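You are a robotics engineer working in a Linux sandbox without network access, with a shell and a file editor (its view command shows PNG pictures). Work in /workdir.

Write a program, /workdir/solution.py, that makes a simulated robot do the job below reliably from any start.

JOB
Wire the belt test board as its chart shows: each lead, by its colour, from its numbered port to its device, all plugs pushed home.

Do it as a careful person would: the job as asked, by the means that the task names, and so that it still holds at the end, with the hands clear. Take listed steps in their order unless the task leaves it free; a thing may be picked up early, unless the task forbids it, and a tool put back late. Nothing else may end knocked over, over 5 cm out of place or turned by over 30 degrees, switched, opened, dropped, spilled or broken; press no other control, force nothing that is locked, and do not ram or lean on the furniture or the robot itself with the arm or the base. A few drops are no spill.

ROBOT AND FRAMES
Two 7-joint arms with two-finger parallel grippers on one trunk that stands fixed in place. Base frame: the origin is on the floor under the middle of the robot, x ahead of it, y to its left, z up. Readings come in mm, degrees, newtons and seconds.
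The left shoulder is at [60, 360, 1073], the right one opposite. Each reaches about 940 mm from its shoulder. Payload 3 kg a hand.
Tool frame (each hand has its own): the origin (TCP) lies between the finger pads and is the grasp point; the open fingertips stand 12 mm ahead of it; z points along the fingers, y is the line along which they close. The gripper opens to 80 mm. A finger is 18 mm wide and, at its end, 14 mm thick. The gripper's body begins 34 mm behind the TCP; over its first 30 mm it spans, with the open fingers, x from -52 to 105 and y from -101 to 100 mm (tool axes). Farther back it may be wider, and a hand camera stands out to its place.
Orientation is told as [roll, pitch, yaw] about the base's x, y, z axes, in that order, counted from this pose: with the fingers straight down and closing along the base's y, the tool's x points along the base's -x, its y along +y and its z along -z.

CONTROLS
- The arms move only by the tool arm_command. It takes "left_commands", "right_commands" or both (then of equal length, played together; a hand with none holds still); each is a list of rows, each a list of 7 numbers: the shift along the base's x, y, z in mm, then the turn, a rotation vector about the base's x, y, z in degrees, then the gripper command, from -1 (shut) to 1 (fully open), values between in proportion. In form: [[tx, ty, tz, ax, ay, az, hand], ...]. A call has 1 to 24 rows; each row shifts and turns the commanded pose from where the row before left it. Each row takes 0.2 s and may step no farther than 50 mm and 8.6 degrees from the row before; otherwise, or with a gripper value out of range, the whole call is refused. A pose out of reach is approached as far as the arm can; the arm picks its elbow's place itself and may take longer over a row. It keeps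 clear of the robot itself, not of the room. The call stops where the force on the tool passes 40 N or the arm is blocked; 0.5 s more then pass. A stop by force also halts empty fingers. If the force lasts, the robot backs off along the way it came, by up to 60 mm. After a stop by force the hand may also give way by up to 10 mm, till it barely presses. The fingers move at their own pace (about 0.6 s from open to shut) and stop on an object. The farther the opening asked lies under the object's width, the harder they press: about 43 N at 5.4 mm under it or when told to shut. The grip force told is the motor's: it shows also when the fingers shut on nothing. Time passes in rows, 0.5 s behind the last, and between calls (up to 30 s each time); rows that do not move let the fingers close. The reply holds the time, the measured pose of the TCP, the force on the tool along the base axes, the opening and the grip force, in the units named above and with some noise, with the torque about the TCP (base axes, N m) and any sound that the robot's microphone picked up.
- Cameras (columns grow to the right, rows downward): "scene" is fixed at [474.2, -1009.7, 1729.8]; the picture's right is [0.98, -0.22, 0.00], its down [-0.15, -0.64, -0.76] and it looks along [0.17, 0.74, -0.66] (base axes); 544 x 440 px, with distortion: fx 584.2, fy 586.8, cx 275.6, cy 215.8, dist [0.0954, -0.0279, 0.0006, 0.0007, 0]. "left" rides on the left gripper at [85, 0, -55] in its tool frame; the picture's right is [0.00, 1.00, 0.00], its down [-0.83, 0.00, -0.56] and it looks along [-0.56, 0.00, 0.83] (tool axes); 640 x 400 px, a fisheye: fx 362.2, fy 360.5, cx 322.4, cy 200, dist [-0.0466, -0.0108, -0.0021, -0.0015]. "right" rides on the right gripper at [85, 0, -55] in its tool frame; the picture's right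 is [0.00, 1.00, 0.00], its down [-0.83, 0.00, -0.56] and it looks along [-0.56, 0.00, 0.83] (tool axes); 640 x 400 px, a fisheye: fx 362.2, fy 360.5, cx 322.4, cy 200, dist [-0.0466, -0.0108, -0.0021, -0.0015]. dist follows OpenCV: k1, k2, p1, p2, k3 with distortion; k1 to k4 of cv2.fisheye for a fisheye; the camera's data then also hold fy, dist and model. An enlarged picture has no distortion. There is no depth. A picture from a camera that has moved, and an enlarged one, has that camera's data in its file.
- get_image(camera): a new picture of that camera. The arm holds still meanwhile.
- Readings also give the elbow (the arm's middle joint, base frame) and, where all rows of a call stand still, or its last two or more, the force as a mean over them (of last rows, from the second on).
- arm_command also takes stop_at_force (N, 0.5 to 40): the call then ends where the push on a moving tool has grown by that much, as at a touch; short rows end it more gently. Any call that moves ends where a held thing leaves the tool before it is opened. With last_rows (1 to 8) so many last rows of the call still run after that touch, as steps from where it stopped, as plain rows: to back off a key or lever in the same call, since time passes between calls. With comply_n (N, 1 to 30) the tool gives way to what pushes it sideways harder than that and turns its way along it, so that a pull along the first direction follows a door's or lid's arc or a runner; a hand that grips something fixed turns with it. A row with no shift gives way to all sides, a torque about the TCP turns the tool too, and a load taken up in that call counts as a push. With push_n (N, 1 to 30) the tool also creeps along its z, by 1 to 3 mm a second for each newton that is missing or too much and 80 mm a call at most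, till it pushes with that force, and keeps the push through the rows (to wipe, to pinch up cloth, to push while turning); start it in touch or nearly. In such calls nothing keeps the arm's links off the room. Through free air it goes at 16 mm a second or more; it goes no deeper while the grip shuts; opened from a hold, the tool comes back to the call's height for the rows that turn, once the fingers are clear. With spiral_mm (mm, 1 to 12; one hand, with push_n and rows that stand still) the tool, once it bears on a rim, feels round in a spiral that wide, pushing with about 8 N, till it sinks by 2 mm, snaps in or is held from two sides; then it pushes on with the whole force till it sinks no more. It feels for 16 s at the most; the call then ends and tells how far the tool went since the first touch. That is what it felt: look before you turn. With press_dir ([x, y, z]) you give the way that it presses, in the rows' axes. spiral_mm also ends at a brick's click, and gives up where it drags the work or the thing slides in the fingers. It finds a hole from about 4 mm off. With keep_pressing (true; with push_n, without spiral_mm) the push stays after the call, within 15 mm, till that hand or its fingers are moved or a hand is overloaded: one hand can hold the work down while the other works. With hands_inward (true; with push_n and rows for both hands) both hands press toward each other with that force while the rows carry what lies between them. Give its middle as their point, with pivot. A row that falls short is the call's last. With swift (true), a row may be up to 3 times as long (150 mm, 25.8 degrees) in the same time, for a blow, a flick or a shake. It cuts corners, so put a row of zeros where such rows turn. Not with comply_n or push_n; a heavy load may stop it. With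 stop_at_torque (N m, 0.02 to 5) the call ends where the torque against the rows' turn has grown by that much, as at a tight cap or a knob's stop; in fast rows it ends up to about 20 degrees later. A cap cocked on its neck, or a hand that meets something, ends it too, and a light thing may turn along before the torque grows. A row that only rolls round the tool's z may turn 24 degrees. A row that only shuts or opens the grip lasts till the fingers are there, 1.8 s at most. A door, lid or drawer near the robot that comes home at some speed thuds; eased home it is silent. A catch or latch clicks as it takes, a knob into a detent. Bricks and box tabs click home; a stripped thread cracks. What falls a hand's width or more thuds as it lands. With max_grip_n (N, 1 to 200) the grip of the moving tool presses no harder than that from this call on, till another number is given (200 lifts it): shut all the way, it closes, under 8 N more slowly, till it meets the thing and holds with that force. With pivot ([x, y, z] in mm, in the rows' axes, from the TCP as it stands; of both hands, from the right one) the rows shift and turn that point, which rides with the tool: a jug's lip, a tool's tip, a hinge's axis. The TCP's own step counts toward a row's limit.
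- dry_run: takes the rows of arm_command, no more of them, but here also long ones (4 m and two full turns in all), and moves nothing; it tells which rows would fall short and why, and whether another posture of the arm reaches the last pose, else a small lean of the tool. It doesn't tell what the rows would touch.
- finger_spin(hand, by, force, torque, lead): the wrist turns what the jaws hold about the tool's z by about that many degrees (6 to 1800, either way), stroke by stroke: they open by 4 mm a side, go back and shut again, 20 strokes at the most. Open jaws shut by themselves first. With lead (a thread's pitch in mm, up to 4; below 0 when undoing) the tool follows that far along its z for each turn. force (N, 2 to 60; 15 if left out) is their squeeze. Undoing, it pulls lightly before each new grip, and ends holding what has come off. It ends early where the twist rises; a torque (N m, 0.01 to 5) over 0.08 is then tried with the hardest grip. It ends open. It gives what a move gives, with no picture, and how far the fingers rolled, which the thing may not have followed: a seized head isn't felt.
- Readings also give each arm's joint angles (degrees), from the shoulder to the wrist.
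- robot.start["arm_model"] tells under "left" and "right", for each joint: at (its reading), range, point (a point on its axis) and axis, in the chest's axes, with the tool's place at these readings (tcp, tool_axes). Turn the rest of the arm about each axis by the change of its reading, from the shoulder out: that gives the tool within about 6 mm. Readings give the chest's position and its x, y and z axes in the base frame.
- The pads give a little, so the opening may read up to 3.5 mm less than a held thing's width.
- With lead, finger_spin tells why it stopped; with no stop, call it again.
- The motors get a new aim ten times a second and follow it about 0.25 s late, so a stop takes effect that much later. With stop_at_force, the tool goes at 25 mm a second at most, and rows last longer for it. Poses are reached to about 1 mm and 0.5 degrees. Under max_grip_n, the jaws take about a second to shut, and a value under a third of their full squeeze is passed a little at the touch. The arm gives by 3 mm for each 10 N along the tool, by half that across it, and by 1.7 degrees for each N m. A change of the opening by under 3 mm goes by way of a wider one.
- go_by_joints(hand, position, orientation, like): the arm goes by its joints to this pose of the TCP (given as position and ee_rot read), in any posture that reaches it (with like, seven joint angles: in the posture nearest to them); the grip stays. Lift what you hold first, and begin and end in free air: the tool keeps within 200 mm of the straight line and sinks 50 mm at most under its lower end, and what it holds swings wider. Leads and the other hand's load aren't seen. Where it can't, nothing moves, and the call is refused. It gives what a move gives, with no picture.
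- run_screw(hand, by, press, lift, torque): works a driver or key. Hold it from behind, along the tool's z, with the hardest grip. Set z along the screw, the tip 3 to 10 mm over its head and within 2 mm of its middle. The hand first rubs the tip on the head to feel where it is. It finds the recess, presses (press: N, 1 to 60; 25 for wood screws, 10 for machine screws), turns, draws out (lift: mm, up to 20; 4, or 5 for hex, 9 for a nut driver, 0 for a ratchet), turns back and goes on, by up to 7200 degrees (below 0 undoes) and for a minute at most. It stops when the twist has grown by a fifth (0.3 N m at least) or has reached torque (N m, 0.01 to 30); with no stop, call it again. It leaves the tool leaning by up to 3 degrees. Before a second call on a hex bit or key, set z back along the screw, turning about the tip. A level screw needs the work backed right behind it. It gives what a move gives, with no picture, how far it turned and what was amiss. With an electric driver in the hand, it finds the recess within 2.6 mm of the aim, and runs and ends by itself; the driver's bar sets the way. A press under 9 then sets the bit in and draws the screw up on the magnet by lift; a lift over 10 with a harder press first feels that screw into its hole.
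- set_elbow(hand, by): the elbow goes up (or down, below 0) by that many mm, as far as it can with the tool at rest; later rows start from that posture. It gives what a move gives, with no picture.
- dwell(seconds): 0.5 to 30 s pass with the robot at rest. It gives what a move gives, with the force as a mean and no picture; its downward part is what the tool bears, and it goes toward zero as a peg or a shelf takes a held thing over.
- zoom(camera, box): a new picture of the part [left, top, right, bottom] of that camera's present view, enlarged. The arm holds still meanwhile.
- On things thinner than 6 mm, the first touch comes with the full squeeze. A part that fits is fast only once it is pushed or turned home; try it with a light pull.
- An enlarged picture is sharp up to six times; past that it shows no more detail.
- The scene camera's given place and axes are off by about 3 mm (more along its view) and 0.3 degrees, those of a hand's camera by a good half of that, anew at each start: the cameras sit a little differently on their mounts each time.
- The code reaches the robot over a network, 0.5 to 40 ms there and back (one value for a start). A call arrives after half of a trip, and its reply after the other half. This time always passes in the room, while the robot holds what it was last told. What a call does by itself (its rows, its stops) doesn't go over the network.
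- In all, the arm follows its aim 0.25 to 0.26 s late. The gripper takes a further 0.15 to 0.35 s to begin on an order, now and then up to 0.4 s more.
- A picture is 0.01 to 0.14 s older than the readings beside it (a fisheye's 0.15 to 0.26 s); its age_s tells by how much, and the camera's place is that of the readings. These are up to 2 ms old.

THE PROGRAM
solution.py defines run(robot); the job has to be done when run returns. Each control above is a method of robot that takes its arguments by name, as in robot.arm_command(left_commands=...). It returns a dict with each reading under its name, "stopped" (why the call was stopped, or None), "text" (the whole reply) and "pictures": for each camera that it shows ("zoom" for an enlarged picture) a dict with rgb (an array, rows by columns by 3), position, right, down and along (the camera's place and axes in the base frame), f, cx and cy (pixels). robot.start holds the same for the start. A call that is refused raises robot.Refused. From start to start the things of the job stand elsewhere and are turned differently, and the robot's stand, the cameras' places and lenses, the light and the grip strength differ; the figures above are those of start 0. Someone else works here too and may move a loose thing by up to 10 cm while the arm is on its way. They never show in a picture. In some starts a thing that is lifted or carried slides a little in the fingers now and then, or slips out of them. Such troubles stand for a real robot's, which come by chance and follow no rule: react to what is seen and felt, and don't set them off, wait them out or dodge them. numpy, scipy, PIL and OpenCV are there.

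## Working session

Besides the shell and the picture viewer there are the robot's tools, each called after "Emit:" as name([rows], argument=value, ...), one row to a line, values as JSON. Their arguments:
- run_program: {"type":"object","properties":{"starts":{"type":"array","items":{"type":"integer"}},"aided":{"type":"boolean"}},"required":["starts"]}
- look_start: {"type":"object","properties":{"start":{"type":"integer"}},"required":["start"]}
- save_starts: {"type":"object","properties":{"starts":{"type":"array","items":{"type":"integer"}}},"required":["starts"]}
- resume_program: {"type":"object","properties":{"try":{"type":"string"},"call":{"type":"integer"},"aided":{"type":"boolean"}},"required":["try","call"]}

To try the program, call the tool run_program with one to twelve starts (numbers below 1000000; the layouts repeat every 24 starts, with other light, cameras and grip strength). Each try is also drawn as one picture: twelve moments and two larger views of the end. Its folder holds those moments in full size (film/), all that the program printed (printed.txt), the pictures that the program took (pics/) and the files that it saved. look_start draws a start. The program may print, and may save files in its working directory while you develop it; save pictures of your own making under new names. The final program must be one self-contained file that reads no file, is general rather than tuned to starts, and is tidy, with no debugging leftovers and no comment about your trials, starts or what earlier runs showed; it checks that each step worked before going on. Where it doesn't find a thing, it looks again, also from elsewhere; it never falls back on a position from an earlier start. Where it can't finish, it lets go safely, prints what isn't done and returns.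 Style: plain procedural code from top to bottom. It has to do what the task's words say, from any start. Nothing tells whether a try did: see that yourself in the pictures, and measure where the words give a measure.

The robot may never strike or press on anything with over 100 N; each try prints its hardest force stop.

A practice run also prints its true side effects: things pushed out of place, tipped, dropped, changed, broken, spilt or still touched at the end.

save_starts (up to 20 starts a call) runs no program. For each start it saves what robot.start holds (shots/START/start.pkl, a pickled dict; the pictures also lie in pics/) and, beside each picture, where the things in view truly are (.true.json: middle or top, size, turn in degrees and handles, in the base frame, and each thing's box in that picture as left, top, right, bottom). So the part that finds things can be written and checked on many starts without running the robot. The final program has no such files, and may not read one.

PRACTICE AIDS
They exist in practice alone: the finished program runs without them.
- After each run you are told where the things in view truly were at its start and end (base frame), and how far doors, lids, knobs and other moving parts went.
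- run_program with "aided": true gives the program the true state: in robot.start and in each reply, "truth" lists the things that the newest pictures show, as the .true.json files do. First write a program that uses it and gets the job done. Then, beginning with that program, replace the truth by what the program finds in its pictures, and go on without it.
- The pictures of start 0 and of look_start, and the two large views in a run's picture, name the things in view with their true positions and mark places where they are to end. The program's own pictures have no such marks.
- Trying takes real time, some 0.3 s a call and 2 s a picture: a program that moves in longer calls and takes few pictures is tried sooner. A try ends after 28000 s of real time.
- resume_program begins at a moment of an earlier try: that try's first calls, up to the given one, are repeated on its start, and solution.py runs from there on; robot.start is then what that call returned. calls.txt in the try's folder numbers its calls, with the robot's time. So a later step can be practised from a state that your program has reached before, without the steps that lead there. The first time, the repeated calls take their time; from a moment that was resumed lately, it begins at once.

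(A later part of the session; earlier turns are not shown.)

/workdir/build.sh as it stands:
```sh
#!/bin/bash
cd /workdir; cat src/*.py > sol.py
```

```bash
cd /workdir; cat src/f_handle.py src/g_run.py
```

```text
# ---------------------------------------------------------------- handling

def travel(job, hand, place, yaw, lean=LEAN, rest=0):
    """Takes the empty hand to a pose over the bench, rising first where it is low. Returns whether it got there."""
    now, (now_yaw, now_lean, _) = pose(job, hand)
    waypoints = [(at_height(now, LOOK_Z), now_yaw, now_lean)] if now[2] < LOOK_Z - 5 else []
    if not move(job, hand, waypoints + [(place, yaw, lean)], rest=rest):
        return False
    return np.linalg.norm(pose(job, hand)[0] - place) < 10


def grip_width(job, hand, width):
    """Sets the opening that the next rows ask for."""
    job.grip[hand] = float(np.clip(width / 40.0 - 1.0, -1.0, 1.0))


def set_gap(job, hand, width):
    grip_width(job, hand, width)
    play(job, hand, [np.zeros(6)])


def holds_plug(job, hand):
    return 11.5 < gap(job, hand) < 16


def look_closer(job, masks, plugs, grasp):
    """Plans the grasp anew from right above it. None if things are no longer as they were seen."""
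    hand, plug = grasp.hand, grasp.plug
    grip_width(job, hand, grasp.width)
    if not travel(job, hand, at_height(grasp.place, LOOK_Z), grasp.yaw, rest=2):
        return None
    offset = (MAP - grasp.place) @ turn_z(grasp.yaw)
    paint(job, masks, hand, look(job, hand), (np.abs(offset[..., 0] - 10) < 80) & (np.abs(offset[..., 1]) < 110))
    plugs[:] = [p for p in plugs if p.colour != plug.colour] + loose_plugs(job, masks, plug.colour)
    same = [p for p in plugs if p.colour == plug.colour and np.linalg.norm(p.place - plug.place) < 40]
    if not same:
        return None
    plug = min(same, key=lambda p: np.linalg.norm(p.place - plug.place))
    ways = grasps(job, masks, plugs, plug, grasp.errand)
    ways.cost += NO_WAY * (np.linalg.norm(ways.place - grasp.place, axis=1) > 45)
    closer = best_grasp(job, ways, plugs, plug, grasp.errand, hand)
    return closer if closer.cost < grasp.cost + 6 else None


def lower(job, hand, height):
    """Lowers the hand, slowly at the end, till it touches or is a little under that height. Returns what is left."""
    drop = pose(job, hand)[0][2] - height - 3.0
    count = int(max(1, np.ceil(drop / 3.0)))
    play(job, hand, [[0, 0, -drop / count, 0, 0, 0]] * count + [[0, 0, -1.0, 0, 0, 0]] * 6, stop_at_force=4.0)
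    return pose(job, hand)[0][2] - height


def take(job, grasp):
    """Goes down on the grasp and shuts the fingers. Returns whether they hold what was meant."""
    hand = grasp.hand
    over = grasp.place + [0, 0, 20]
    grip_width(job, hand, grasp.width)
    if not (move(job, hand, [(at_height(over, LOOK_Z), grasp.yaw, LEAN)])
            and move(job, hand, [(over, grasp.yaw, LEAN)], step=25.0)
            and trim(job, hand, over, grasp.yaw, LEAN, within=0.8)):
        return False
    short = lower(job, hand, GRASP_Z)
    DEBUG("lowered", round(short, 1), force(job, hand).round(1))
    if short > (7.0 if grasp.on_body else 3.5):
        return False
    play(job, hand, [[0, 0, 0.4 + 0.25 * max(force(job, hand)[2], 0), 0, 0, 0]])
    set_gap(job, hand, 0)
    DEBUG("shut", gap(job, hand), job.reading[hand + "_grip_force"], pose(job, hand)[0].round(1))
    return holds_plug(job, hand) if grasp.on_body else 0.8 < gap(job, hand) < 6


def take_seated(job, hand, socket, short=0.0):
    """Takes hold of a plug that stands in its socket, so far short of home. Returns whether the hand holds it."""
    place = np.array([SEATED_X - GRIP_BACK + 3 - short, socket, SOCKET_Z + GRASP_Z - PLUG_RADIUS])
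    park(job, OTHER[hand])
    grip_width(job, hand, 2 * PLUG_RADIUS + 11)
    if not (travel(job, hand, at_height(place, LOOK_Z), 0.0, rest=3)
            and move(job, hand, [(place + [0, 0, 22], 0.0, LEAN)], step=20.0)
            and trim(job, hand, place + [0, 0, 22], 0.0, LEAN)
            and move(job, hand, [(place, 0.0, LEAN)], step=3.0, stop_at_force=4.0)):
        return False
    set_gap(job, hand, 0)
    return holds_plug(job, hand)


def haul(job, hand, waypoints, step=25.0):
    """Takes what the hand holds through waypoints. Returns whether it came along freely."""
    held = gap(job, hand)
    arrived = move(job, hand, waypoints, step=step)
    DEBUG("carry", arrived, job.reading["stopped"], gap(job, hand), force(job, hand).round(1))
    return arrived and gap(job, hand) > max(0.5 * held, 0.8) and np.linalg.norm(force(job, hand)) < 8


def carry(job, hand, place, yaw):
    """Lifts what the hand holds and takes it along the board to a pose. It turns late, so that the lead trails."""
    now, (now_yaw, _, _) = pose(job, hand)
    run = place[1] - now[1]
    late = yaw + np.sign(run) * np.clip(np.sign(run) * (now_yaw - yaw), 0, 70)
    first = np.array([np.clip(now[0], -180, -140), now[1] + np.clip(run / 3, -60, 60), place[2]])
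    last = np.array([min(place[0], -110), place[1] - np.clip(run / 3, -50, 50), place[2]])
    return (haul(job, hand, [(now + [0, 0, 45], now_yaw, LEAN), (first, (3 * now_yaw + late) / 4, LEAN)])
            and haul(job, hand, [(last, late, LEAN), (place, yaw, LEAN)]))


def tow(job, hand, colour, plan, place, yaw, back=0.0):
    """Takes what the hand holds to a pose by a way so high that the lead's far plug just trails on the bench."""
    now, (now_yaw, _, _) = pose(job, hand)
    tops = [top - [0, 0, back] for top in plan.tops]
    midway = at_height((2 * now + tops[0]) / 3, 0.55 * TOW_Z)
    job.laid.append((colour, plan.spot))
    DEBUG("tow", plan.spot.round(), round(plan.cost, 1))
    return (haul(job, hand, [(at_height(now, CARRY_Z + 20), now_yaw, LEAN), (midway, (2 * now_yaw + yaw) / 3, LEAN + 8)])
            and haul(job, hand, [(top, yaw, TOW_LEAN) for top in tops], step=18.0)
            and haul(job, hand, [(place, yaw, LEAN)], step=20.0))


def bring(job, masks, plugs, grasp, place, yaw, hinge):
    """Takes the held plug to a pose; a lead that is loose is towed where dragging would shove its other plug."""
    hand, plug = grasp.hand, grasp.plug
    if grasp.errand.kind == "first" and pushes_other(plugs, plug, hinge)[0]:
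        plan = tow_plan(job, masks, plugs, plug, hand, place[1], yaw)
        if plan.cost < NO_WAY:
            return tow(job, hand, plug.colour, plan, place, yaw, 0.0 if grasp.on_body else grasp.back)
    return carry(job, hand, place, yaw)


def release(job, hand):
    """Opens the fingers and rises."""
    if job.grip[hand] < -0.95:
        set_gap(job, hand, max(gap(job, hand) + 12, 26))
    place, (yaw, lean, _) = pose(job, hand)
    if place[2] < LOOK_Z:
        move(job, hand, [(place + [0, 0, 12], yaw, lean), (at_height(place, LOOK_Z), yaw, lean)], step=25.0)


def let_go(job, hand):
    """Puts down what the hand holds, well inside the bench, and releases it."""
    place, (yaw, _, _) = pose(job, hand)
    if job.grip[hand] < -0.95 and gap(job, hand) > 0.8 and place[2] > 30:
        spot = np.array([np.clip(place[0], -215, -135 if place[2] > 45 else -40), place[1], place[2]])
        move(job, hand, [(spot, yaw, LEAN), (at_height(spot, min(place[2], 38)), yaw, LEAN)], step=20.0)
        lower(job, hand, GRASP_Z + 4)
    release(job, hand)


def pull_aside(job, masks, plugs, grasp):
    """Drags the lead by the held cable into a lane at the side of the bench, first away from its front edge."""
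    hand = grasp.hand
    place, yaw = pull_target(masks, plugs, grasp)
    job.pulls[grasp.plug.colour] += 1
    now = pose(job, hand)[0]
    inward = np.clip(-150 - now[0], 0, None)
    height = 38 + 0.6 * inward
    haul(job, hand, [(at_height(now, height), grasp.yaw, LEAN), (at_height(now, height) + [inward, 0, 0], grasp.yaw, LEAN),
                     (at_height(place, 38), yaw, LEAN)], step=18.0)
    let_go(job, hand)


def relay(job, masks, plugs, grasp):
    """Lays the held plug, or the plug at the end of the held cable, where a hand can take it to its socket."""
    hand, target = grasp.hand, relay_spot(job, masks, plugs, grasp)
    DEBUG("spot", target and (target[0].round(), target[1]))
    if target:
        spot, yaw = target
        hanging = 0.0 if grasp.on_body else grasp.back
        held = spot - grasp.back * heading(yaw)
        over = held + 0.8 * max(hanging - 30, 0) * heading(yaw)
        hinge = spot[None] - HALF_LEAD * heading(yaw)
        if bring(job, masks, plugs, grasp, at_height(over, max(CARRY_Z, hanging + 40)), yaw, hinge):
            haul(job, hand, [(at_height(over, max(hanging + 15, 60)), yaw, LEAN), (held + [0, 0, 20], yaw, LEAN)],
                 step=18.0)
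        job.laid.append((grasp.plug.colour, spot))
    else:
        job.misses.append(grasp)
    let_go(job, hand)


def push(job, hand, spiral):
    """Pushes toward the board, feeling round for the hole. Returns whether a plug was heard to snap in."""
    play(job, hand, [np.zeros(6)] * 3, push_n=PUSH_FORCE, press_dir=turn_z(job.board_yaw)[:, 0].tolist(), spiral_mm=spiral)
    return "snap" in job.reading["text"] or "click" in job.reading["text"]


def push_home(job, hand, mouth, lean):
    """Pushes the held plug into a socket; with the hand at mouth, its tip is at the hole. Returns whether it is home."""
    before = mouth - [5.0, 0, 0]
    if not (move(job, hand, [(at_height(before - [4.0, 0, 0], CARRY_Z - 8), 0.0, lean), (before, 0.0, lean)], step=12.0)
            and trim(job, hand, before, 0.0, lean)):
        return False
    snapped = push(job, hand, 4.0)
    DEBUG("push", (pose(job, hand)[0] - mouth).round(1), force(job, hand).round(1), job.reading["stopped"], snapped)
    return snapped and (pose(job, hand)[0] - mouth)[0] > PIN_LENGTH - 3


def ready_place(socket):
    """Where the hand waits with a plug for that socket."""
    return np.array([-68.0, socket, CARRY_Z])


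def plug_in(job, hand, colour, socket):
    """Pushes the plug that the hand holds before a socket home and lets go. Returns whether it is home."""
    leans = np.array([lean for lean in LEAN + np.arange(-13.0, 15) if serves(job, hand, socket, lean)])
    for _ in range(3):
        held = move(job, hand, [(ready_place(socket), 0.0, LEAN)], step=20.0, rest=SETTLE) and held_plug(job, hand, colour)
        if not held:
            break
        place, angles = pose(job, hand)
        middle, axis = held
        level = angles[1] - np.degrees(np.arcsin(axis[2]))
        lean = leans[np.abs(leans - level).argmin()]
        reach = tool_axes(0.0, lean) @ tool_axes(*angles).T @ (middle + PLUG_TIP * axis - place)
        if abs(lean - level) > 8 or reach[0] < PIN_LENGTH + 11:
            break
        if push_home(job, hand, np.array([0.0, socket, SOCKET_Z]) - reach, lean):
            job.plugged[colour].append(socket)
            release(job, hand)
            return True
        place, (yaw, lean, _) = pose(job, hand)
        drawn = np.array([-reach[0] - 8, place[1], place[2]])
        move(job, hand, [(drawn, yaw, lean), (at_height(drawn, CARRY_Z - 8), yaw, lean)], step=5.0)
    return False


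def push_again(job, socket, short):
    """Takes a plug that stands short of home in its socket and pushes it in."""
    hand = server(job, socket)
    if take_seated(job, hand, socket, short):
        push(job, hand, 1.0)
        DEBUG("again", pose(job, hand)[0].round(1), force(job, hand).round(1), job.reading["stopped"])
    release(job, hand)


def lay_anew(job, masks, plugs, colour):
    """Draws a begun lead's plug out again, tows the lead so that its other plug lies better, and plugs it back in."""
    socket = job.plugged[colour][0]
    hand = server(job, socket)
    plan = tow_plan(job, masks, plugs, Record(colour=colour, side=job.bends[colour]), hand, socket, 0.0)
    job.misses = [miss for miss in job.misses if miss.plug.colour != colour]
    if not take_seated(job, hand, socket):
        release(job, hand)
        return
    job.plugged[colour].clear()
    drawn = pose(job, hand)[0] - [PIN_LENGTH + 25, 0, 0]
    if not (haul(job, hand, [(drawn, 0.0, LEAN)], step=4.0) and tow(job, hand, colour, plan, ready_place(socket), 0.0)
            and plug_in(job, hand, colour, socket)):
        let_go(job, hand)


# ---------------------------------------------------------------- the job

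def handle(job, masks, plugs, planned):
    """Makes a planned grasp and does its errand."""
    hand, colour = planned.hand, planned.plug.colour
    park(job, OTHER[hand])
    grasp = look_closer(job, masks, plugs, planned)
    DEBUG("closer", plan=(job, masks, plugs, grasp))
    if grasp is None or not take(job, grasp):
        job.misses.append(grasp or planned)
        release(job, hand)
        return
    if grasp.errand.kind == "pull":
        pull_aside(job, masks, plugs, grasp)
        return
    if grasp.errand.kind == "first":
        job.bends[colour] = grasp.plug.side
    socket = grasp.errand.socket
    if grasp.direct and bring(job, masks, plugs, grasp, ready_place(socket), 0.0, folded_hinge(socket)):
        if plug_in(job, hand, colour, socket):
            return
        grasp.errand = Record(kind="second", socket=socket)
        grasp.plug.hinge = folded_hinge(socket)[0]
    if gap(job, hand) > 0.8:
        relay(job, masks, plugs, grasp)
    else:
        release(job, hand)


def all_home(job):
    """Looks closely at each plug and pushes in any that stands out. Returns whether all were home."""
    home = True
    for colour, socket in seated_plugs(job):
        short = short_of_home(job, colour, socket)
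        if short is None:
            job.plugged[colour].remove(socket)
        elif short > HOME_WITHIN:
            push_again(job, socket, short)
        home &= short is not None and short <= HOME_WITHIN
    return home


def wire(job):
    """Handles one plug after another till all are home."""
    hand, looks = "right", 0
    for _ in range(MOST_TURNS):
        if not any(open_sockets(job, colour) for colour in COLOURS):
            if all_home(job):
                return
            continue
        masks = survey(job, hand, SURVEY_SHIFTS[looks])
        plugs = [plug for colour in COLOURS for plug in loose_plugs(job, masks, colour)]
        colour, grasp = next_step(job, masks, plugs)
        DEBUG("plan", plan=(job, masks, plugs, grasp))
        if grasp:
            hand, looks = grasp.hand, 0
            handle(job, masks, plugs, grasp)
        elif colour and looks:
            looks = 0
            DEBUG("anew", colour)
            lay_anew(job, masks, plugs, colour)
        elif looks + 1 < len(SURVEY_SHIFTS):
            looks += 1
        else:
            raise GiveUp("no loose plug could be found and reached")
    raise GiveUp("not all plugs could be brought home")


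def run(robot):
    job = new_job(robot)
    try:
        park(job, "right")
        locate_board(job)
        study_board(job)
        wire(job)
        print("All leads are wired as the chart shows, and all plugs were seen to be home.")
    except (GiveUp, robot.Refused) as trouble:
        print("Stopped:", trouble)
        for colour in COLOURS:
            if len(job.plugged[colour]) < 2:
                print(f"Not done: {2 - len(job.plugged[colour])} of the {colour} lead's plugs.")
    for hand in HANDS:
        let_go(job, hand)
        park(job, hand)
    DEBUG("end", job.reading["t"])
```

```bash
cd /workdir; cat src/b_board.py src/c_calib.py
```

```text
# ---------------------------------------------------------------- finding the board

def dark_spots(grey):
    """Middles of small, round, solid dark spots."""
    smooth = cv2.GaussianBlur(grey, (0, 0), 0.8)
    around = cv2.morphologyEx(smooth, cv2.MORPH_CLOSE, np.ones((21, 21), np.uint8))
    count, labels, stats, middles = cv2.connectedComponentsWithStats((smooth < 0.62 * around).astype(np.uint8))
    width, height, area = stats[:, 2], stats[:, 3], stats[:, 4]
    good = (area >= 8) & (area < 420) & (area > 0.6 * width * height)
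    good &= np.maximum(width, height) < 2.5 * np.minimum(width, height)
    return middles[good]


def find_ports(pic):
    """The middle port's place and the board's yaw, from the row of holes over number labels."""
    spots = dark_spots(pic.grey)
    lines = rays(pic, spots)
    level = lines / np.maximum(-lines[:, 2:], 1e-3)
    offsets = (PORTS // 2 - np.arange(PORTS)) * PORT_PITCH
    grid = face_points(np.arange(-100.0, 101), np.arange(-42.0, 14))
    aside = np.abs(grid[..., 1, None] - offsets).min(-1)
    height = grid[..., 2] + SOCKET_Z
    pattern = 0.5 * ((aside < 10) & (height > LABEL_Z[0]) & (height < LABEL_Z[1]))
    pattern -= np.hypot(aside, grid[..., 2]) < HOLE_RADIUS
    best, best_score = None, 0.45
    for first in level:
        for last in level:
            span = first - last
            if span[1] <= 1.5 * abs(span[0]):
                continue
            drop = np.ptp(offsets) / np.linalg.norm(span)
            if not 40 < drop < 450:
                continue
            middle = pic.position + drop * (first + last) / 2
            holes = project(pic, middle + offsets[:, None] * unit(span))
            if np.linalg.norm(holes[:, None] - spots, axis=-1).min(1).max() > 2.0:
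                continue
            yaw = np.degrees(np.arctan2(-span[0], span[1]))
            score = likeness(pattern, sample(pic.grey, project(pic, middle + grid @ turn_z(yaw).T)))
            if score > best_score:
                best, best_score = (middle, yaw), score
    return best


def locate_board(job):
    """Looks for the junction box from one place after another and takes up the board frame."""
    for hand, place, lean in (("left", (600, 30, 950), 25), ("right", (600, -30, 950), 25),
                              ("left", (600, 160, 980), 25), ("right", (600, -160, 980), 25),
                              ("left", (520, 60, 1020), 20), ("right", (520, -60, 1020), 20)):
        move(job, hand, [(np.array(place, float), 0.0, lean)], rest=2)
        found = find_ports(look(job, hand))
        if found:
            job.origin, job.board_yaw = found[0] - [0, 0, SOCKET_Z], found[1]
            return hand
        park(job, hand)
    raise GiveUp("the junction box wasn't found")


def park(job, hand):
    """Takes the hand up and out of the other one's way."""
    rest = to_board(job, [480.0, 380.0 * SIDE[hand], 1000.0])
    place, (yaw, lean, _) = pose(job, hand)
    if np.linalg.norm(place - rest) > 30:
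        move(job, hand, [(at_height(place, max(place[2], rest[2] - 110)), yaw, lean), (rest, 0.0, 0.0)])


# ---------------------------------------------------------------- sockets and calibration

def find_holes(pic, ys, zs):
    """Socket holes in a part of the board's front plane, as (y, z, pixels to the mm)."""
    pixels = project(pic, face_points(ys, zs))
    face = np.log(sample(pic.grey, pixels) + 6.0)
    r = np.hypot(*np.mgrid[-14:15, -14:15]) * FACE_STEP
    ring = np.exp(-((r - HOLE_RADIUS - 0.7) / 0.7) ** 2)
    disc = np.exp(-((r - HOLE_RADIUS + 1.3) / 0.9) ** 2)
    score = cv2.filter2D(face, -1, ring / ring.sum() - disc / disc.sum())
    sharpness = np.minimum(*(np.linalg.norm(np.gradient(pixels, axis=a), axis=-1) for a in (0, 1))) / FACE_STEP
    peaks = (score == ndimage.maximum_filter(score, 31)) & (score > 0.15) & (sharpness > 0.6)
    peaks &= ((pixels > 12) & (pixels < np.array(pic.grey.shape[::-1]) - 12)).all(-1)
    holes = []
    for i, j in np.argwhere(peaks[14:-14, 14:-14]) + 14:
        patch = face[i - 14:i + 15, j - 14:j + 15][r < HOLE_RADIUS + 1.2]
        if likeness(patch, patch[::-1]) > 0.8:
            dy, dz = (FACE_STEP * (a - c) / (2 * (a - 2 * b + c))
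                      for a, b, c in (score[i, j - 1:j + 2], score[i - 1:i + 2, j]))
            holes.append((ys[j] + dy, zs[i] + dz, sharpness[i, j]))
    return holes


def adjust(job, shots):
    """Fits the board frame, the sockets and the cameras' mounts to all holes seen in the shots."""
    seen = []
    for index, shot in enumerate(shots):
        pic = placed(job, shot, job.mount[shot["hand"]])
        for y, z, sharpness in find_holes(pic, np.arange(-480.0, 480, FACE_STEP),
                                          SOCKET_Z + np.arange(-14.0, 14, FACE_STEP)):
            seen.append((y, index, project(pic, [0.0, y, z]), sharpness))
    seen.sort(key=lambda sight: sight[0])
    if len(seen) < 4 * PORTS:
        raise GiveUp("the sockets weren't seen well enough")
    which = np.cumsum(np.diff([sight[0] for sight in seen], prepend=seen[0][0]) > 6)
    guess = ndimage.median([sight[0] for sight in seen], which, np.unique(which))
    ports = np.round(guess / PORT_PITCH) * PORT_PITCH
    is_port = (np.abs(guess) < PORTS / 2 * PORT_PITCH) & (np.abs(guess - ports) < 6)

    def misses(x):
        ys = np.where(is_port, ports, guess + x[16:])
        points = face_points(ys, [SOCKET_Z])[0] @ turn_z(x[15]).T + x[12:15]
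        pics = [placed(job, shot, x[:6] if shot["hand"] == "left" else x[6:12]) for shot in shots]
        pixels = [project(pics[index], points[k]) - pixel for (_, index, pixel, _), k in zip(seen, which)]
        return np.concatenate([np.ravel(pixels) / 0.35, x[:12] / np.tile(np.repeat([1.5, 0.2], 3), 2), x[12:] / 30])

    x = optimize.least_squares(misses, np.zeros(16 + len(guess)), loss="soft_l1", f_scale=2.0).x
    job.mount = {"left": x[:6], "right": x[6:12]}
    job.origin = job.origin + turn_z(job.board_yaw) @ x[12:15]
    job.board_yaw += x[15]
    job.sockets = []
    for k, y in enumerate(np.where(is_port, ports, guess + x[16:])):
        sights = sorted((sight for sight, own in zip(seen, which) if own == k), key=lambda sight: -sight[3])
        grid = face_points(y - np.arange(-44.0, 44), np.arange(LABEL_Z[1] + 2, LABEL_Z[0] - 2, -1))
        pics = [placed(job, shots[sight[1]], job.mount[shots[sight[1]]["hand"]]) for sight in sights[:2]]
        job.sockets.append(Record(y=y, is_port=is_port[k], labels=[sample(p.grey, project(p, grid)) for p in pics]))


def bench_colour(pic):
    """The colour in which the camera shows the bare bench."""
    x, y = np.meshgrid(np.arange(-150.0, -30, 3), pic.position[1] + np.arange(-90.0, 90, 3))
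    colour = np.median(sample(pic.rgb, project(pic, np.stack([x, y, 0 * x], -1))), axis=(0, 1))
    return (colour / colour.mean()).astype(np.float32)


def hue_masks(pic, white):
    """For each lead colour, how well the pixels show it, from 0 to 1."""
    hue, saturation, value = cv2.split(cv2.cvtColor(pic.rgb.astype(np.float32) / white, cv2.COLOR_RGB2HSV))
    lit = np.clip((value - 10) / 8, 0, 1)
    return {colour: lit * np.clip((17 - np.abs(wrap(hue - own))) / 4, 0, 1)
            * np.clip((saturation / full - 0.35) / 0.4, 0, 1) for colour, (own, full) in SHADES.items()}


# ---------------------------------------------------------------- the chart

def colour_bars(mask):
    """The left and right ends of the longest level bars in a mask."""
    _, labels, stats, _ = cv2.connectedComponentsWithStats((mask > 0.5).astype(np.uint8))
    bars = []
    for label in 1 + np.argsort(-stats[1:, 2])[:3]:
        rows, columns = np.nonzero(labels == label)
        if np.ptp(columns) > 50:
            line = np.polyfit(columns, rows, 1)
            if abs(line[0]) < 0.6 and np.ptp(rows - np.polyval(line, columns)) < np.ptp(columns) / 4:
                bars.append(np.array([[x, np.polyval(line, x)] for x in (columns.min(), columns.max())]))
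    return bars


def lettering(cell):
    """The part of a chart's cell that its lettering fills, without the frame."""
    ink = (cell < 0.72 * np.percentile(cell, 80)).astype(np.uint8)
    _, _, stats, middles = cv2.connectedComponentsWithStats(ink)
    left, top, width, height, area = stats.T
    letters = (height > 0.22 * len(cell)) & (height < 0.68 * len(cell)) & (area > 0.22 * width * height)
    letters &= (width > 3) & (np.abs(middles[:, 1] - len(cell) / 2) < 0.15 * len(cell))
    if not letters.any():
        return None
    return cell[top[letters].min() - 2:(top + height)[letters].max() + 2,
                max(left[letters].min() - 2, 0):(left + width)[letters].max() + 2]


def chart_rows(pic, white):
    """For each colour, the lettering to the left and to the right of its bar on the chart."""
    upright = Record(rgb=pic.rgb[::-1, ::-1])
    grey = np.ascontiguousarray(pic.grey[::-1, ::-1])
    masks = hue_masks(upright, white)
    layout = np.array([[x, 60.0 * row] for row in range(len(COLOURS)) for x in (0.0, 240.0)])
    for bars in product(*(colour_bars(masks[colour]) for colour in COLOURS)):
        order = np.argsort([bar[:, 1].mean() for bar in bars])
        ends = np.concatenate([bars[k] for k in order])
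        warp = cv2.findHomography(layout, ends)[0]
        if warp is None or np.abs(cv2.perspectiveTransform(layout[None], warp)[0] - ends).max() > 4:
            continue
        rows = {}
        for row, k in enumerate(order):
            cells = [np.stack(np.meshgrid(np.arange(*span), 60.0 * row + np.arange(-28, 28)), -1)
                     for span in ((-64.0, -8), (246.0, 398))]
            rows[COLOURS[k]] = [lettering(sample(grey, cv2.perspectiveTransform(cell, warp))) for cell in cells]
        return rows
    return None


def label_match(text, socket):
    """How well lettering from the chart fits the label under a socket."""
    best = 0.0
    if text is None:
        return best
    for height, stretch in product(range(11, 19), np.geomspace(0.8, 1.25, 9)):
        width = int(round(height * stretch * text.shape[1] / text.shape[0]))
        scaled = cv2.resize(text, (width, height), interpolation=cv2.INTER_AREA)
        for label in socket.labels:
            first = (label.shape[1] - width) // 2 - 3
            if first >= 0:
                fits = cv2.matchTemplate(label[:, first:first + width + 6], scaled, cv2.TM_CCOEFF_NORMED)
                best = max(best, fits.max())
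    return best


def match_chart(job, rows):
    """Each colour's port and device, or None where the labels don't clearly answer to the chart.

    One hidden entry in a column is the socket that the others leave over."""
    wiring = {colour: [] for colour in COLOURS}
    for column, is_port in enumerate((True, False)):
        sockets = [socket for socket in job.sockets if socket.is_port == is_port]
        if len(sockets) < len(COLOURS):
            return None
        scores = np.array([[label_match(rows[colour][column], socket) for socket in sockets] for colour in COLOURS])
        order = optimize.linear_sum_assignment(-scores)[1]
        clear = scores[range(len(COLOURS)), order] >= np.maximum(scores.max(1), 0.6)
        if clear.sum() < len(COLOURS) - (len(sockets) == len(COLOURS)):
            return None
        for colour, k in zip(COLOURS, order):
            wiring[colour].append(sockets[k].y)
        DEBUG("chart scores", scores.max(1).round(2), np.sort(scores, 1)[:, -2].round(2))
    return wiring


def study_board(job):
    """Calibrates on the sockets and reads the chart, from further places while anything is unclear."""
    shots, charts = [], []
    for shift, rise in ((0, 0), (-50, 25), (60, 50)):
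        for hand in HANDS:
            side = SIDE[hand]
            park(job, OTHER[hand])
            for x, y, z, yaw, lean in ((-95, 280, 160, 0, 28), (-100, 330, 115, -15, 15), (-85, 200, 115, -35, 10),
                                       (-85, 130, 115, 35, 10), (-80, 40, 115, 0, 20), (-140, 70, 190, 0, 20)):
                move(job, hand, [(np.array([x, side * (y + shift), z + rise], float), side * yaw, lean)], rest=SETTLE)
                shots.append(shoot(job, hand))
            job.white[hand] = bench_colour(placed(job, shots[-1], job.mount[hand]))
            move(job, hand, [(np.array([-95.0, side * (30 + 1.6 * shift), 370 + 1.5 * rise]), 0.0, 28.0)], rest=2)
            charts.append(chart_rows(look(job, hand, (120, 0, 520, 400)), job.white[hand]))
        adjust(job, shots)
        for rows in filter(None, charts):
            job.wiring = match_chart(job, rows)
            if job.wiring:
                return
    raise GiveUp("the chart couldn't be matched to the board's labels")
```

```bash
cd /workdir; cat src/d_survey.py; cat dbg.py t9.py
```

```text
# ---------------------------------------------------------------- seeing the leads

# The bench in front of the board is mapped on a grid of points 1 mm apart.
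MAP = np.mgrid[-BENCH_DEPTH:0, -BENCH_SIDE:BENCH_SIDE, 0:1][..., 0].transpose(1, 2, 0).astype(float)


def cell(points):
    """The map's row and column at points; beyond the map, those of its rim."""
    return (np.clip(np.rint(points[..., 0] + BENCH_DEPTH), 0, BENCH_DEPTH - 1).astype(int),
            np.clip(np.rint(points[..., 1] + BENCH_SIDE), 0, 2 * BENCH_SIDE - 1).astype(int))


def spread(places, yaws, ahead, aside):
    """For each place and yaw, the points that lie so far ahead of it and to its left."""
    yaws = np.asarray(yaws, float)[..., None]
    return (np.asarray(places)[..., None, :] + heading(yaws) * np.asarray(ahead)[..., None]
            + heading(yaws + 90) * np.asarray(aside)[..., None])


def patch(ahead, aside):
    """All pairs of the two ranges, as two flat arrays."""
    return [grid.ravel() for grid in np.meshgrid(ahead, aside)]


def plug_radius(along):
    return np.interp(along, *np.transpose(PLUG_OUTLINE[::-1]))


def seated_plugs(job):
    """The colour and socket of each plug that is in, from left to right."""
    return sorted(((colour, y) for colour in COLOURS for y in job.plugged[colour]), key=lambda plug: -plug[1])


def open_sockets(job, colour):
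    return [y for y in job.wiring[colour] if y not in job.plugged[colour]]


def paint(job, masks, hand, pic, part):
    """Brings a part of the leads' maps up to date from a picture.

    Near the board a finished lead hangs in the air; it is marked wherever it may be."""
    points = MAP[part]
    heights = np.clip(0.5 * (points[:, :1] + 150), 0, 45) * [0, 0, 1]
    pixels = [project(pic, points + [0, 0, 6.0] + share * heights) for share in (0, 0.33, 0.66, 1)]
    in_view = ((pixels[0] > 2) & (pixels[0] < np.array(pic.grey.shape[::-1]) - 3)).all(-1)
    for colour, mask in hue_masks(pic, job.white[hand]).items():
        for y in job.plugged[colour]:
            ends = face_points([y - 10, y + 10], SOCKET_Z + np.array([-10.0, 10])).reshape(-1, 3)
            outline = project(pic, np.concatenate([ends, ends - [48, 0, 0]])).astype(np.int32)
            cv2.fillConvexPoly(mask, cv2.convexHull(outline), 0)
        shown = np.max([ndimage.map_coordinates(mask, at.T[::-1], order=1)
                        for at in (pixels[:1] if open_sockets(job, colour) else pixels)], 0)
        masks[colour][part] = np.where(in_view, shown, masks[colour][part])
        masks[colour][-6:] = 0


def all_but(masks, colour):
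    return np.max([masks[other] for other in COLOURS if other != colour], 0)


def find_plugs(masks, colour, count):
    """Up to count loose plugs of a colour, the clearest first."""
    own, others = cv2.GaussianBlur(masks[colour], (0, 0), 0.8), all_but(masks, colour)
    along, aside = patch(np.arange(-38.0, 12, 1.5), np.arange(-12.0, 12.1, 1.5))
    depth = np.minimum(plug_radius(along) + 0.5 - np.abs(aside), PLUG_OUTLINE[0][0] + 1.0 - along)
    weight = np.clip(depth / 2.5, -1, 1) * (depth > -6)
    along, aside, weight = along[weight != 0], aside[weight != 0], weight[weight != 0]

    def best_fit(place, yaws, shifts):
        places = spread(place, yaws, *shifts)
        at = cell(places[:, :, None, :2] + spread(np.zeros(3), yaws, along, aside)[:, None, :, :2])
        scores = (2 * own[at] - 1 + 1.4 * others[at] * (weight > 0)) @ weight / np.abs(weight).sum()
        k, j = np.unravel_index(scores.argmax(), scores.shape)
        return Record(colour=colour, place=places[k, j], yaw=yaws[k], score=scores[k, j])

    thickness = cv2.distanceTransform((own > 0.5).astype(np.uint8), cv2.DIST_L2, 5)
    found = []
    while thickness.max() > 4.2 and len(found) < 10:
        row, column = np.unravel_index(thickness.argmax(), thickness.shape)
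        cv2.circle(thickness, (int(column), int(row)), 14, 0, -1)
        rough = best_fit(MAP[row, column], np.arange(-180.0, 180, 8), patch(np.arange(-2.0, 21, 2), [-2.0, 0, 2]))
        found.append(best_fit(rough.place, rough.yaw + np.arange(-9.0, 10, 1.5),
                              patch(np.arange(-2.0, 3), np.arange(-2.1, 2.2, 0.7))))
    plugs = []
    for plug in sorted(found, key=lambda plug: -plug.score):
        body = plug.place - 9 * heading(plug.yaw)
        if plug.score > 0.6 and all(np.linalg.norm(body - (p.place - 9 * heading(p.yaw))) > 12 for p in plugs):
            plugs.append(plug)
    return plugs[:count]


def joined(mask):
    """A lead's map in black and white, with the places joined where it leaves the map and comes back."""
    own = (mask > 0.4).astype(np.uint8)
    for rim in (own[0], own[:, 0], own[:, -1]):
        rim[:] = np.maximum.accumulate(rim) & np.maximum.accumulate(rim[::-1])[::-1]
    return own


def times_covered(mask):
    """How many times other things lie across a lead."""
    areas = cv2.connectedComponentsWithStats(cv2.dilate(joined(mask), np.ones((2, 2), np.uint8)))[2][1:, 4]
    return max(int((areas > 50).sum()) - 1, 0)


def cable_distance(masks, colour, start):
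    """A map of the distance along a lead from start; it bridges places where something covers the lead."""
    own = joined(masks[colour])
    covered = (all_but(masks, colour) > 0.2) & (cv2.dilate(own, np.ones((31, 31), np.uint8)) > 0)
    way = cv2.dilate(own | covered, np.ones((5, 5), np.uint8))
    rows, columns = np.nonzero(own)
    reached, steps = np.zeros_like(own), np.zeros(own.shape, np.uint16)
    if len(rows):
        nearest = np.argmin(np.hypot(rows - cell(start)[0], columns - cell(start)[1]))
        reached[rows[nearest], columns[nearest]] = 1
    shapes = [cv2.getStructuringElement(shape, (3, 3)) for shape in (cv2.MORPH_CROSS, cv2.MORPH_RECT)]
    for step in range(int(2 * HALF_LEAD) + 40):
        steps += reached
        reached = cv2.dilate(reached, shapes[step % 2]) & way
    return np.where((steps > 0) & (masks[colour] > 0.4), steps.max() - steps.astype(float), np.inf)


def loose_plugs(job, masks, colour):
    """A lead's plugs that are still to be plugged in.

    Each comes with the distances along its cable, the hinge in the middle of the lead and the side to which
    the lead bends there."""
    count = len(open_sockets(job, colour))
    plugs = find_plugs(masks, colour, count) if count else []
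    for plug in plugs:
        plug.distance = cable_distance(masks, colour, plug.place)
        off_middle = np.abs(plug.distance - HALF_LEAD)
        plug.hinge = MAP[off_middle <= off_middle.min() + 8].mean(0)
        ends = [other.place for other in plugs if other is not plug] or [MAP[masks[colour] > 0.4].mean(0)]
        plug.side = 1 if np.cross(plug.hinge - plug.place, ends[0] - plug.hinge)[2] < 0 else -1
    return plugs


def plug_depth(pic, pixels, middle, axis):
    """How deep each pixel's line of sight cuts into a plug's coloured part; below zero it passes by."""
    along = np.unique([*np.arange(-35.5, 3.7, 2.0), *np.transpose(PLUG_OUTLINE)[0]])
    lines, offset = rays(pic, pixels), pic.position - middle
    reach = (along - offset @ axis) / (lines @ axis)[:, None]
    off_axis = offset + reach[..., None] * lines[:, None] - along[:, None] * axis
    return (plug_radius(along) - np.linalg.norm(off_axis, axis=-1)).max(1)


def fit_plug(job, hand, colour, pic, expected, yaw, doubt):
    """The middle and axis of a plug in a close picture, or None.

    doubt tells how far it may be off the expected pose: in x, y, z, pitch and yaw."""
    mask = cv2.GaussianBlur(hue_masks(pic, job.white[hand])[colour], (0, 0), 2.0)
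    pixels = np.stack(patch(np.arange(120, mask.shape[1] - 120, 6), np.arange(3, mask.shape[0], 6)), -1)
    shown = mask[pixels[:, 1], pixels[:, 0]]

    def plug(x):
        return expected + x[:3], tool_axes(yaw + x[4], x[3]) @ [-1.0, 0, 0]

    def before_cable(x):
        middle, axis = plug(x)
        tail, front = project(pic, [middle + (PLUG_OUTLINE[-1][0] + 3) * axis, middle])
        return (pixels - tail) @ (front - tail) > 0

    def misses(x, softness, near):
        fill = 0.5 + 0.5 * np.tanh(plug_depth(pic, pixels[near], *plug(x)) / softness)
        return np.concatenate([fill - shown[near], x / doubt])

    x = np.zeros(5)
    for softness, band in ((1.5, 9.0), (0.7, 3.0), (0.35, 1.5)):
        near = (np.abs(plug_depth(pic, pixels, *plug(x))) < band) & before_cable(x)
        x = optimize.least_squares(misses, x, args=(softness, near), loss="soft_l1", f_scale=0.3,
                                   xtol=1e-3, ftol=1e-4).x
    depth = plug_depth(pic, pixels, *plug(x))
    inside, outside = shown[depth > 0.7], shown[(depth < -0.7) & (depth > -2.5) & before_cable(x)]
    contrast = inside.mean() - outside.mean() if len(inside) and len(outside) else 0.0
    DEBUG("fit", x.round(2), round(contrast, 2), held=(pic, pixels, depth))
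    return plug(x) if contrast > 0.6 else None


def held_plug(job, hand, colour):
    """The middle and axis of the plug that the hand holds toward the board, or None."""
    place, (yaw, _, _) = pose(job, hand)
    expected = place + [GRIP_BACK - 4, 0, PLUG_RADIUS - GRASP_Z]
    return fit_plug(job, hand, colour, look(job, hand, (215, 190, 425, 400)), expected, yaw, [12, 2, 6, 2, 3])


def short_of_home(job, colour, socket):
    """How far a plug stands out of its socket, seen from close by; None if it isn't in it."""
    hand = server(job, socket)
    park(job, OTHER[hand])
    home = np.array([SEATED_X, socket, SOCKET_Z])
    grip_width(job, hand, 80)
    travel(job, hand, np.array([-45.0, socket, LOOK_Z + 10]), 0.0, rest=SETTLE)
    plug = fit_plug(job, hand, colour, look(job, hand, (240, 110, 400, 270)), home, 0.0, [6, 0.2, 0.02, 3, 3])
    DEBUG("inspect", colour, round(socket), plug and round(home[0] - plug[0][0], 2), truth=(job, colour, socket))
    return home[0] - plug[0][0] if plug and home[0] - plug[0][0] < PIN_LENGTH - 2 else None


def survey(job, first, shift):
    """Maps the leads from above and strikes off plugs that have come out of their sockets.

    The first hand looks at the middle and at its side, the other at its own."""
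    park(job, OTHER[first])
    views = []
    for hand, aside in ((first, 0.0), (first, 290.0), (OTHER[first], 290.0)):
        aside = SIDE[hand] * aside + shift
        travel(job, hand, np.array([-180.0, aside, 250]), 0.0, -3.0, rest=2)
        views.append((hand, aside, look(job, hand)))
    for colour, socket in seated_plugs(job):
        hand, _, pic = min(views, key=lambda view: abs(view[1] - socket))
        body = project(pic, spread([SEATED_X, socket, SOCKET_Z], 0.0, *patch(range(-18, -3, 2), range(-3, 4, 2))))
        shown = hue_masks(Record(rgb=sample(pic.rgb, body[None])), job.white[hand])[colour].mean()
        DEBUG("seated", colour, round(socket), round(shown, 2), truth=(job, colour, socket))
        if shown < 0.5 and short_of_home(job, colour, socket) is None:
            job.plugged[colour].remove(socket)
    masks = {colour: np.zeros(MAP.shape[:2], np.float32) for colour in COLOURS}
    nearest = np.argmin([np.abs(MAP[..., 1] - aside) for _, aside, _ in views], 0)
    for k, (hand, _, pic) in enumerate(views):
        paint(job, masks, hand, pic, nearest == k)
    return masks


"""Development only: logging and plan pictures."""
import numpy as np, cv2, pickle, time, sys
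N=[0]; T0=time.time(); TRUTH={}; K=[0]; SEAT=[]
COL={'orange':(0,120,255),'yellow':(0,255,255),'green':(0,220,0),'blue':(255,110,0),'purple':(255,0,190)}
class Spy:
    def __init__(s,r): s._r=r; s.start=r.start; s.Refused=r.Refused; s.n=0
    def __getattr__(s,name):
        f=getattr(s._r,name)
        def g(**kw):
            out=f(**kw); s.n+=1
            if out.get('stopped') and 'stop_at_force' not in kw and 'push_n' not in kw:
                h='left' if 'left_commands' in kw else 'right'
                DEBUG('STOP n%d'%s.n,out['stopped'][8:110],out[h+'_position'],out[h+'_ee_rot'])
            if name in('get_image','zoom') and out.get('truth'):
                t=out['truth']; t=t.get('things',t) if isinstance(t,dict) else t
                if isinstance(t,dict): t=[x for v in t.values() for x in (v.get('things',[]) if isinstance(v,dict) else v)]
                for x in t:
                    if 'plug' in x['name'] and x['centre'][2]>780 and x['centre'][0]>755: TRUTH[(x['name'].split()[0],round(x['centre'][1]/20))]=(N[0],x['centre'],x['tilt'])
            return out
        return g
def px(p): return (int(round((600-p[1]))),int(round((30-p[0]))))
def draw(job,masks,plugs,g,spot=None):
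    import sol as S
    im=np.zeros((300,1200,3),np.float32)
    for c,m in masks.items(): im[31:31+m.shape[0]]+=m[::-1,::-1,None]*np.array(COL[c])*(.8 if len(job.plugged[c])<2 else .45)
    im=im.clip(0,255).astype(np.uint8)
    cv2.line(im,(0,30),(1200,30),(90,90,90)); cv2.line(im,(0,287),(1200,287),(60,60,60))
    for s in job.sockets: cv2.circle(im,px((0,s.y)),4,(150,150,150))
    for c,ys in job.plugged.items():
        for y in ys: cv2.rectangle(im,px((0,y+7)),px((-36,y-7)),COL[c],2)
    for p in plugs:
        cv2.line(im,px(p.place),px(p.place+25*S.heading(p.yaw)),(255,255,255),2)
        cv2.putText(im,'%d%s'%(p.score*100,'L' if p.side>0 else 'R'),px(p.place+[8,-8,0]),0,.33,(200,200,200))
    t='none'
    if g is not None:
        for sd in (1,-1):
            q=S.spread(g.place,g.yaw,np.array([-9,9,9,-9.]),sd*(g.width/2+np.array([0,0,15.5,15.5])))
            cv2.polylines(im,[np.array([px(a) for a in q])],True,(0,0,255),1)
        q=S.spread(g.place,g.yaw,np.array([-13,13,13,-13.]),np.array([-105,-105,105,105.]))
        cv2.polylines(im,[np.array([px(a) for a in q])],True,(0,0,130),1)
        e=g.errand
        t='%s %s>%s %s c%.1f yaw %d s%d w%d b%d at %d,%d'%(g.hand[0].upper(),g.plug.colour,'pull' if e.kind=='pull' else round(e.socket),'direct' if g.direct else 'relay',g.cost,g.yaw,g.plug.side,g.width,g.back,g.place[0],g.place[1])
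    if spot:
        cv2.arrowedLine(im,px(spot[0]-30*S.heading(spot[1])),px(spot[0]+25*S.heading(spot[1])),(255,255,0),1); t+=' spot %d,%d,%d'%(spot[0][0],spot[0][1],spot[1])
    cv2.putText(im,'%d %s'%(N[0],t),(85,16),0,.6,(255,255,255))
    return im,t
def DEBUG(*a,plan=None,held=None,truth=None):
    a=list(a)
    if truth:
        job,c,y=truth; yy=job.origin[1]+y
        hit=[v for (cc,_),v in TRUTH.items() if cc==c and abs(v[1][1]-yy)<12]
        hit=max(hit,key=lambda v:v[0]) if hit else None
        if a[0]=='seated':
            if a[3]>.8 and (not hit or hit[1][0]==770 and hit[0]==N[0]): return
        a+=['true',hit]
    if plan:
        job,masks,plugs,g=plan
        if a[0]=='plan': N[0]+=1
        im,t=draw(job,masks,plugs,g); cv2.imwrite('%s%02d.png'%(a[0],N[0]),im)
        pickle.dump(({k:v for k,v in vars(job).items() if k not in('robot',)}|{'reading':{k:v for k,v in job.reading.items() if k!='pictures'}},{c:(m*255).astype(np.uint8) for c,m in masks.items()}),open('%s%02d.pkl'%(a[0],N[0]),'wb'))
        a+=[N[0],'t=%.0f'%job.reading['t'],'real %.0f'%(time.time()-T0),'n%d'%getattr(job.robot,'n',0),t]
    if held:
        pic,pixels,depth=held; im=pic.rgb[...,::-1].copy(); K[0]+=1
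        for p in pixels[np.abs(depth)<.25]: cv2.circle(im,(int(p[0]),int(p[1])),1,(255,255,255),-1)
        cv2.imwrite('fit%02d_%02d.png'%(N[0],K[0]),im[::-1,::-1][:,100:540])
    with open('log.txt','a') as f: print(*a,file=f)
    if a[0]=='end': print(*a,'turns',N[0])
import sys,pickle,numpy as np,cv2,time
sys.path.insert(0,'/workdir'); import sol as S, dbg
from types import SimpleNamespace as R
S.DEBUG=lambda *a,**k: None
ims=[]
for f in sys.argv[1:]:
    st,m=pickle.load(open('runs/'+f+'.pkl','rb')); job=S.new_job(R(start=None)); vars(job).update({k:v for k,v in st.items() if k not in ('misses',)} if 'laid' not in st else st)
    masks={c:v.astype('f')/255 for c,v in m.items()}; t=time.time()
    plugs=[p for c in S.COLOURS for p in S.loose_plugs(job,masks,c)]
    c,g=S.next_step(job,masks,plugs); spot=None; x=''
    if g:
        if g.errand.kind=='pull': p,y=S.pull_target(masks,plugs,g); x=('pull',p.round(),round(y))
        else:
            if g.direct: end,yaw,h=g.errand.socket,0.0,S.folded_hinge(g.errand.socket)
            else: spot=S.relay_spot(job,masks,plugs,g); end,yaw,h=spot[0][1],spot[1],spot[0][None]-235*S.heading(spot[1])
            if g.errand.kind=='first' and S.pushes_other(plugs,g.plug,h)[0]:
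                tp=S.tow_plan(job,masks,plugs,g.plug,g.hand,end,yaw); x=('tow',tp.spot[:2].round(),round(tp.cost,1),tp.tops[0][1])
    im,tx=dbg.draw(job,masks,plugs,g,spot); print(f[4:],round(job.origin[1]),c[0] if c else c,tx,*x,'%.1fs'%(time.time()-t))
    ims.append(cv2.resize(im[:,80:],None,fx=.55,fy=.55,interpolation=cv2.INTER_AREA))
while len(ims)%3: ims.append(ims[0]*0)
cv2.imwrite('v/a.png',np.vstack([np.hstack(ims[i:i+3]) for i in range(0,len(ims),3)]))
```

```bash
cd /workdir; ./build.sh; ls runs | tr '\n' ' '; python3 t9.py 015_start18/plan01 015_start18/plan03 015_start18/plan07 015_start18/plan12 015_start18/plan13 015_start18/plan21 017_start8/plan01 017_start10/plan01 017_start7/plan01 2>&1 | tail -20
```

```text
003_start0 004_start0 005_start0 006_start0 007_start0 008_start0 009_start23 010_start0 011_start0 011_start1 011_start12 011_start13 011_start18 011_start7 012_start18 013_start0 013_start13 013_start18 013_start7 014_start0 014_start13 015_start0 015_start13 015_start18 015_start7 016_start0 016_start18 017_start0 017_start10 017_start11 017_start18 017_start2 017_start3 017_start4 017_start5 017_start6 017_start7 017_start8 017_start9 start18/plan01 100 g R green>pull relay c0.0 yaw 8 s1 w14 b235 at -110,-518 pull [ -80. -659.   14.] 19 2.3s
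start18/plan03 100 p L purple>-84 direct c0.4 yaw -110 s1 w28 b8 at -204,-40 tow [-155.  206.] 0.7 236.0 2.1s
start18/plan07 100 o L orange>-345 relay c5.0 yaw 54 s-1 w23 b8 at -126,271 spot -160,-304,-75 1.4s
start18/plan12 100 b R blue>-42 relay c7.2 yaw 95 s1 w14 b101 at -74,-497 spot -160,192,75 tow [-155. -268.] 0.8 -235.21482129121057 1.0s
start18/plan13 100 b R blue>pull relay c3.2 yaw -44 s1 w14 b155 at -187,-237 pull [-156. -330.   14.] -8 0.8s
start18/plan21 100 g R green>42 relay c5.0 yaw -46 s1 w23 b8 at -23,-559 spot -172,-288,-90 tow [-145.  102.] 1001.3 67.0 0.5s
start8/plan01 -1 b R blue>pull relay c0.0 yaw 24 s-1 w14 b235 at -35,-475 pull [ -80. -654.   14.] 10 2.1s
start10/plan01 50 g R green>pull relay c0.0 yaw 11 s-1 w14 b235 at -125,-441 pull [-178. -661.   14.] -4 2.1s
start7/plan01 -51 b R blue>pull relay c0.1 yaw 66 s1 w14 b235 at -147,-375 pull [ -80. -586.   14.] 94 2.4s
```

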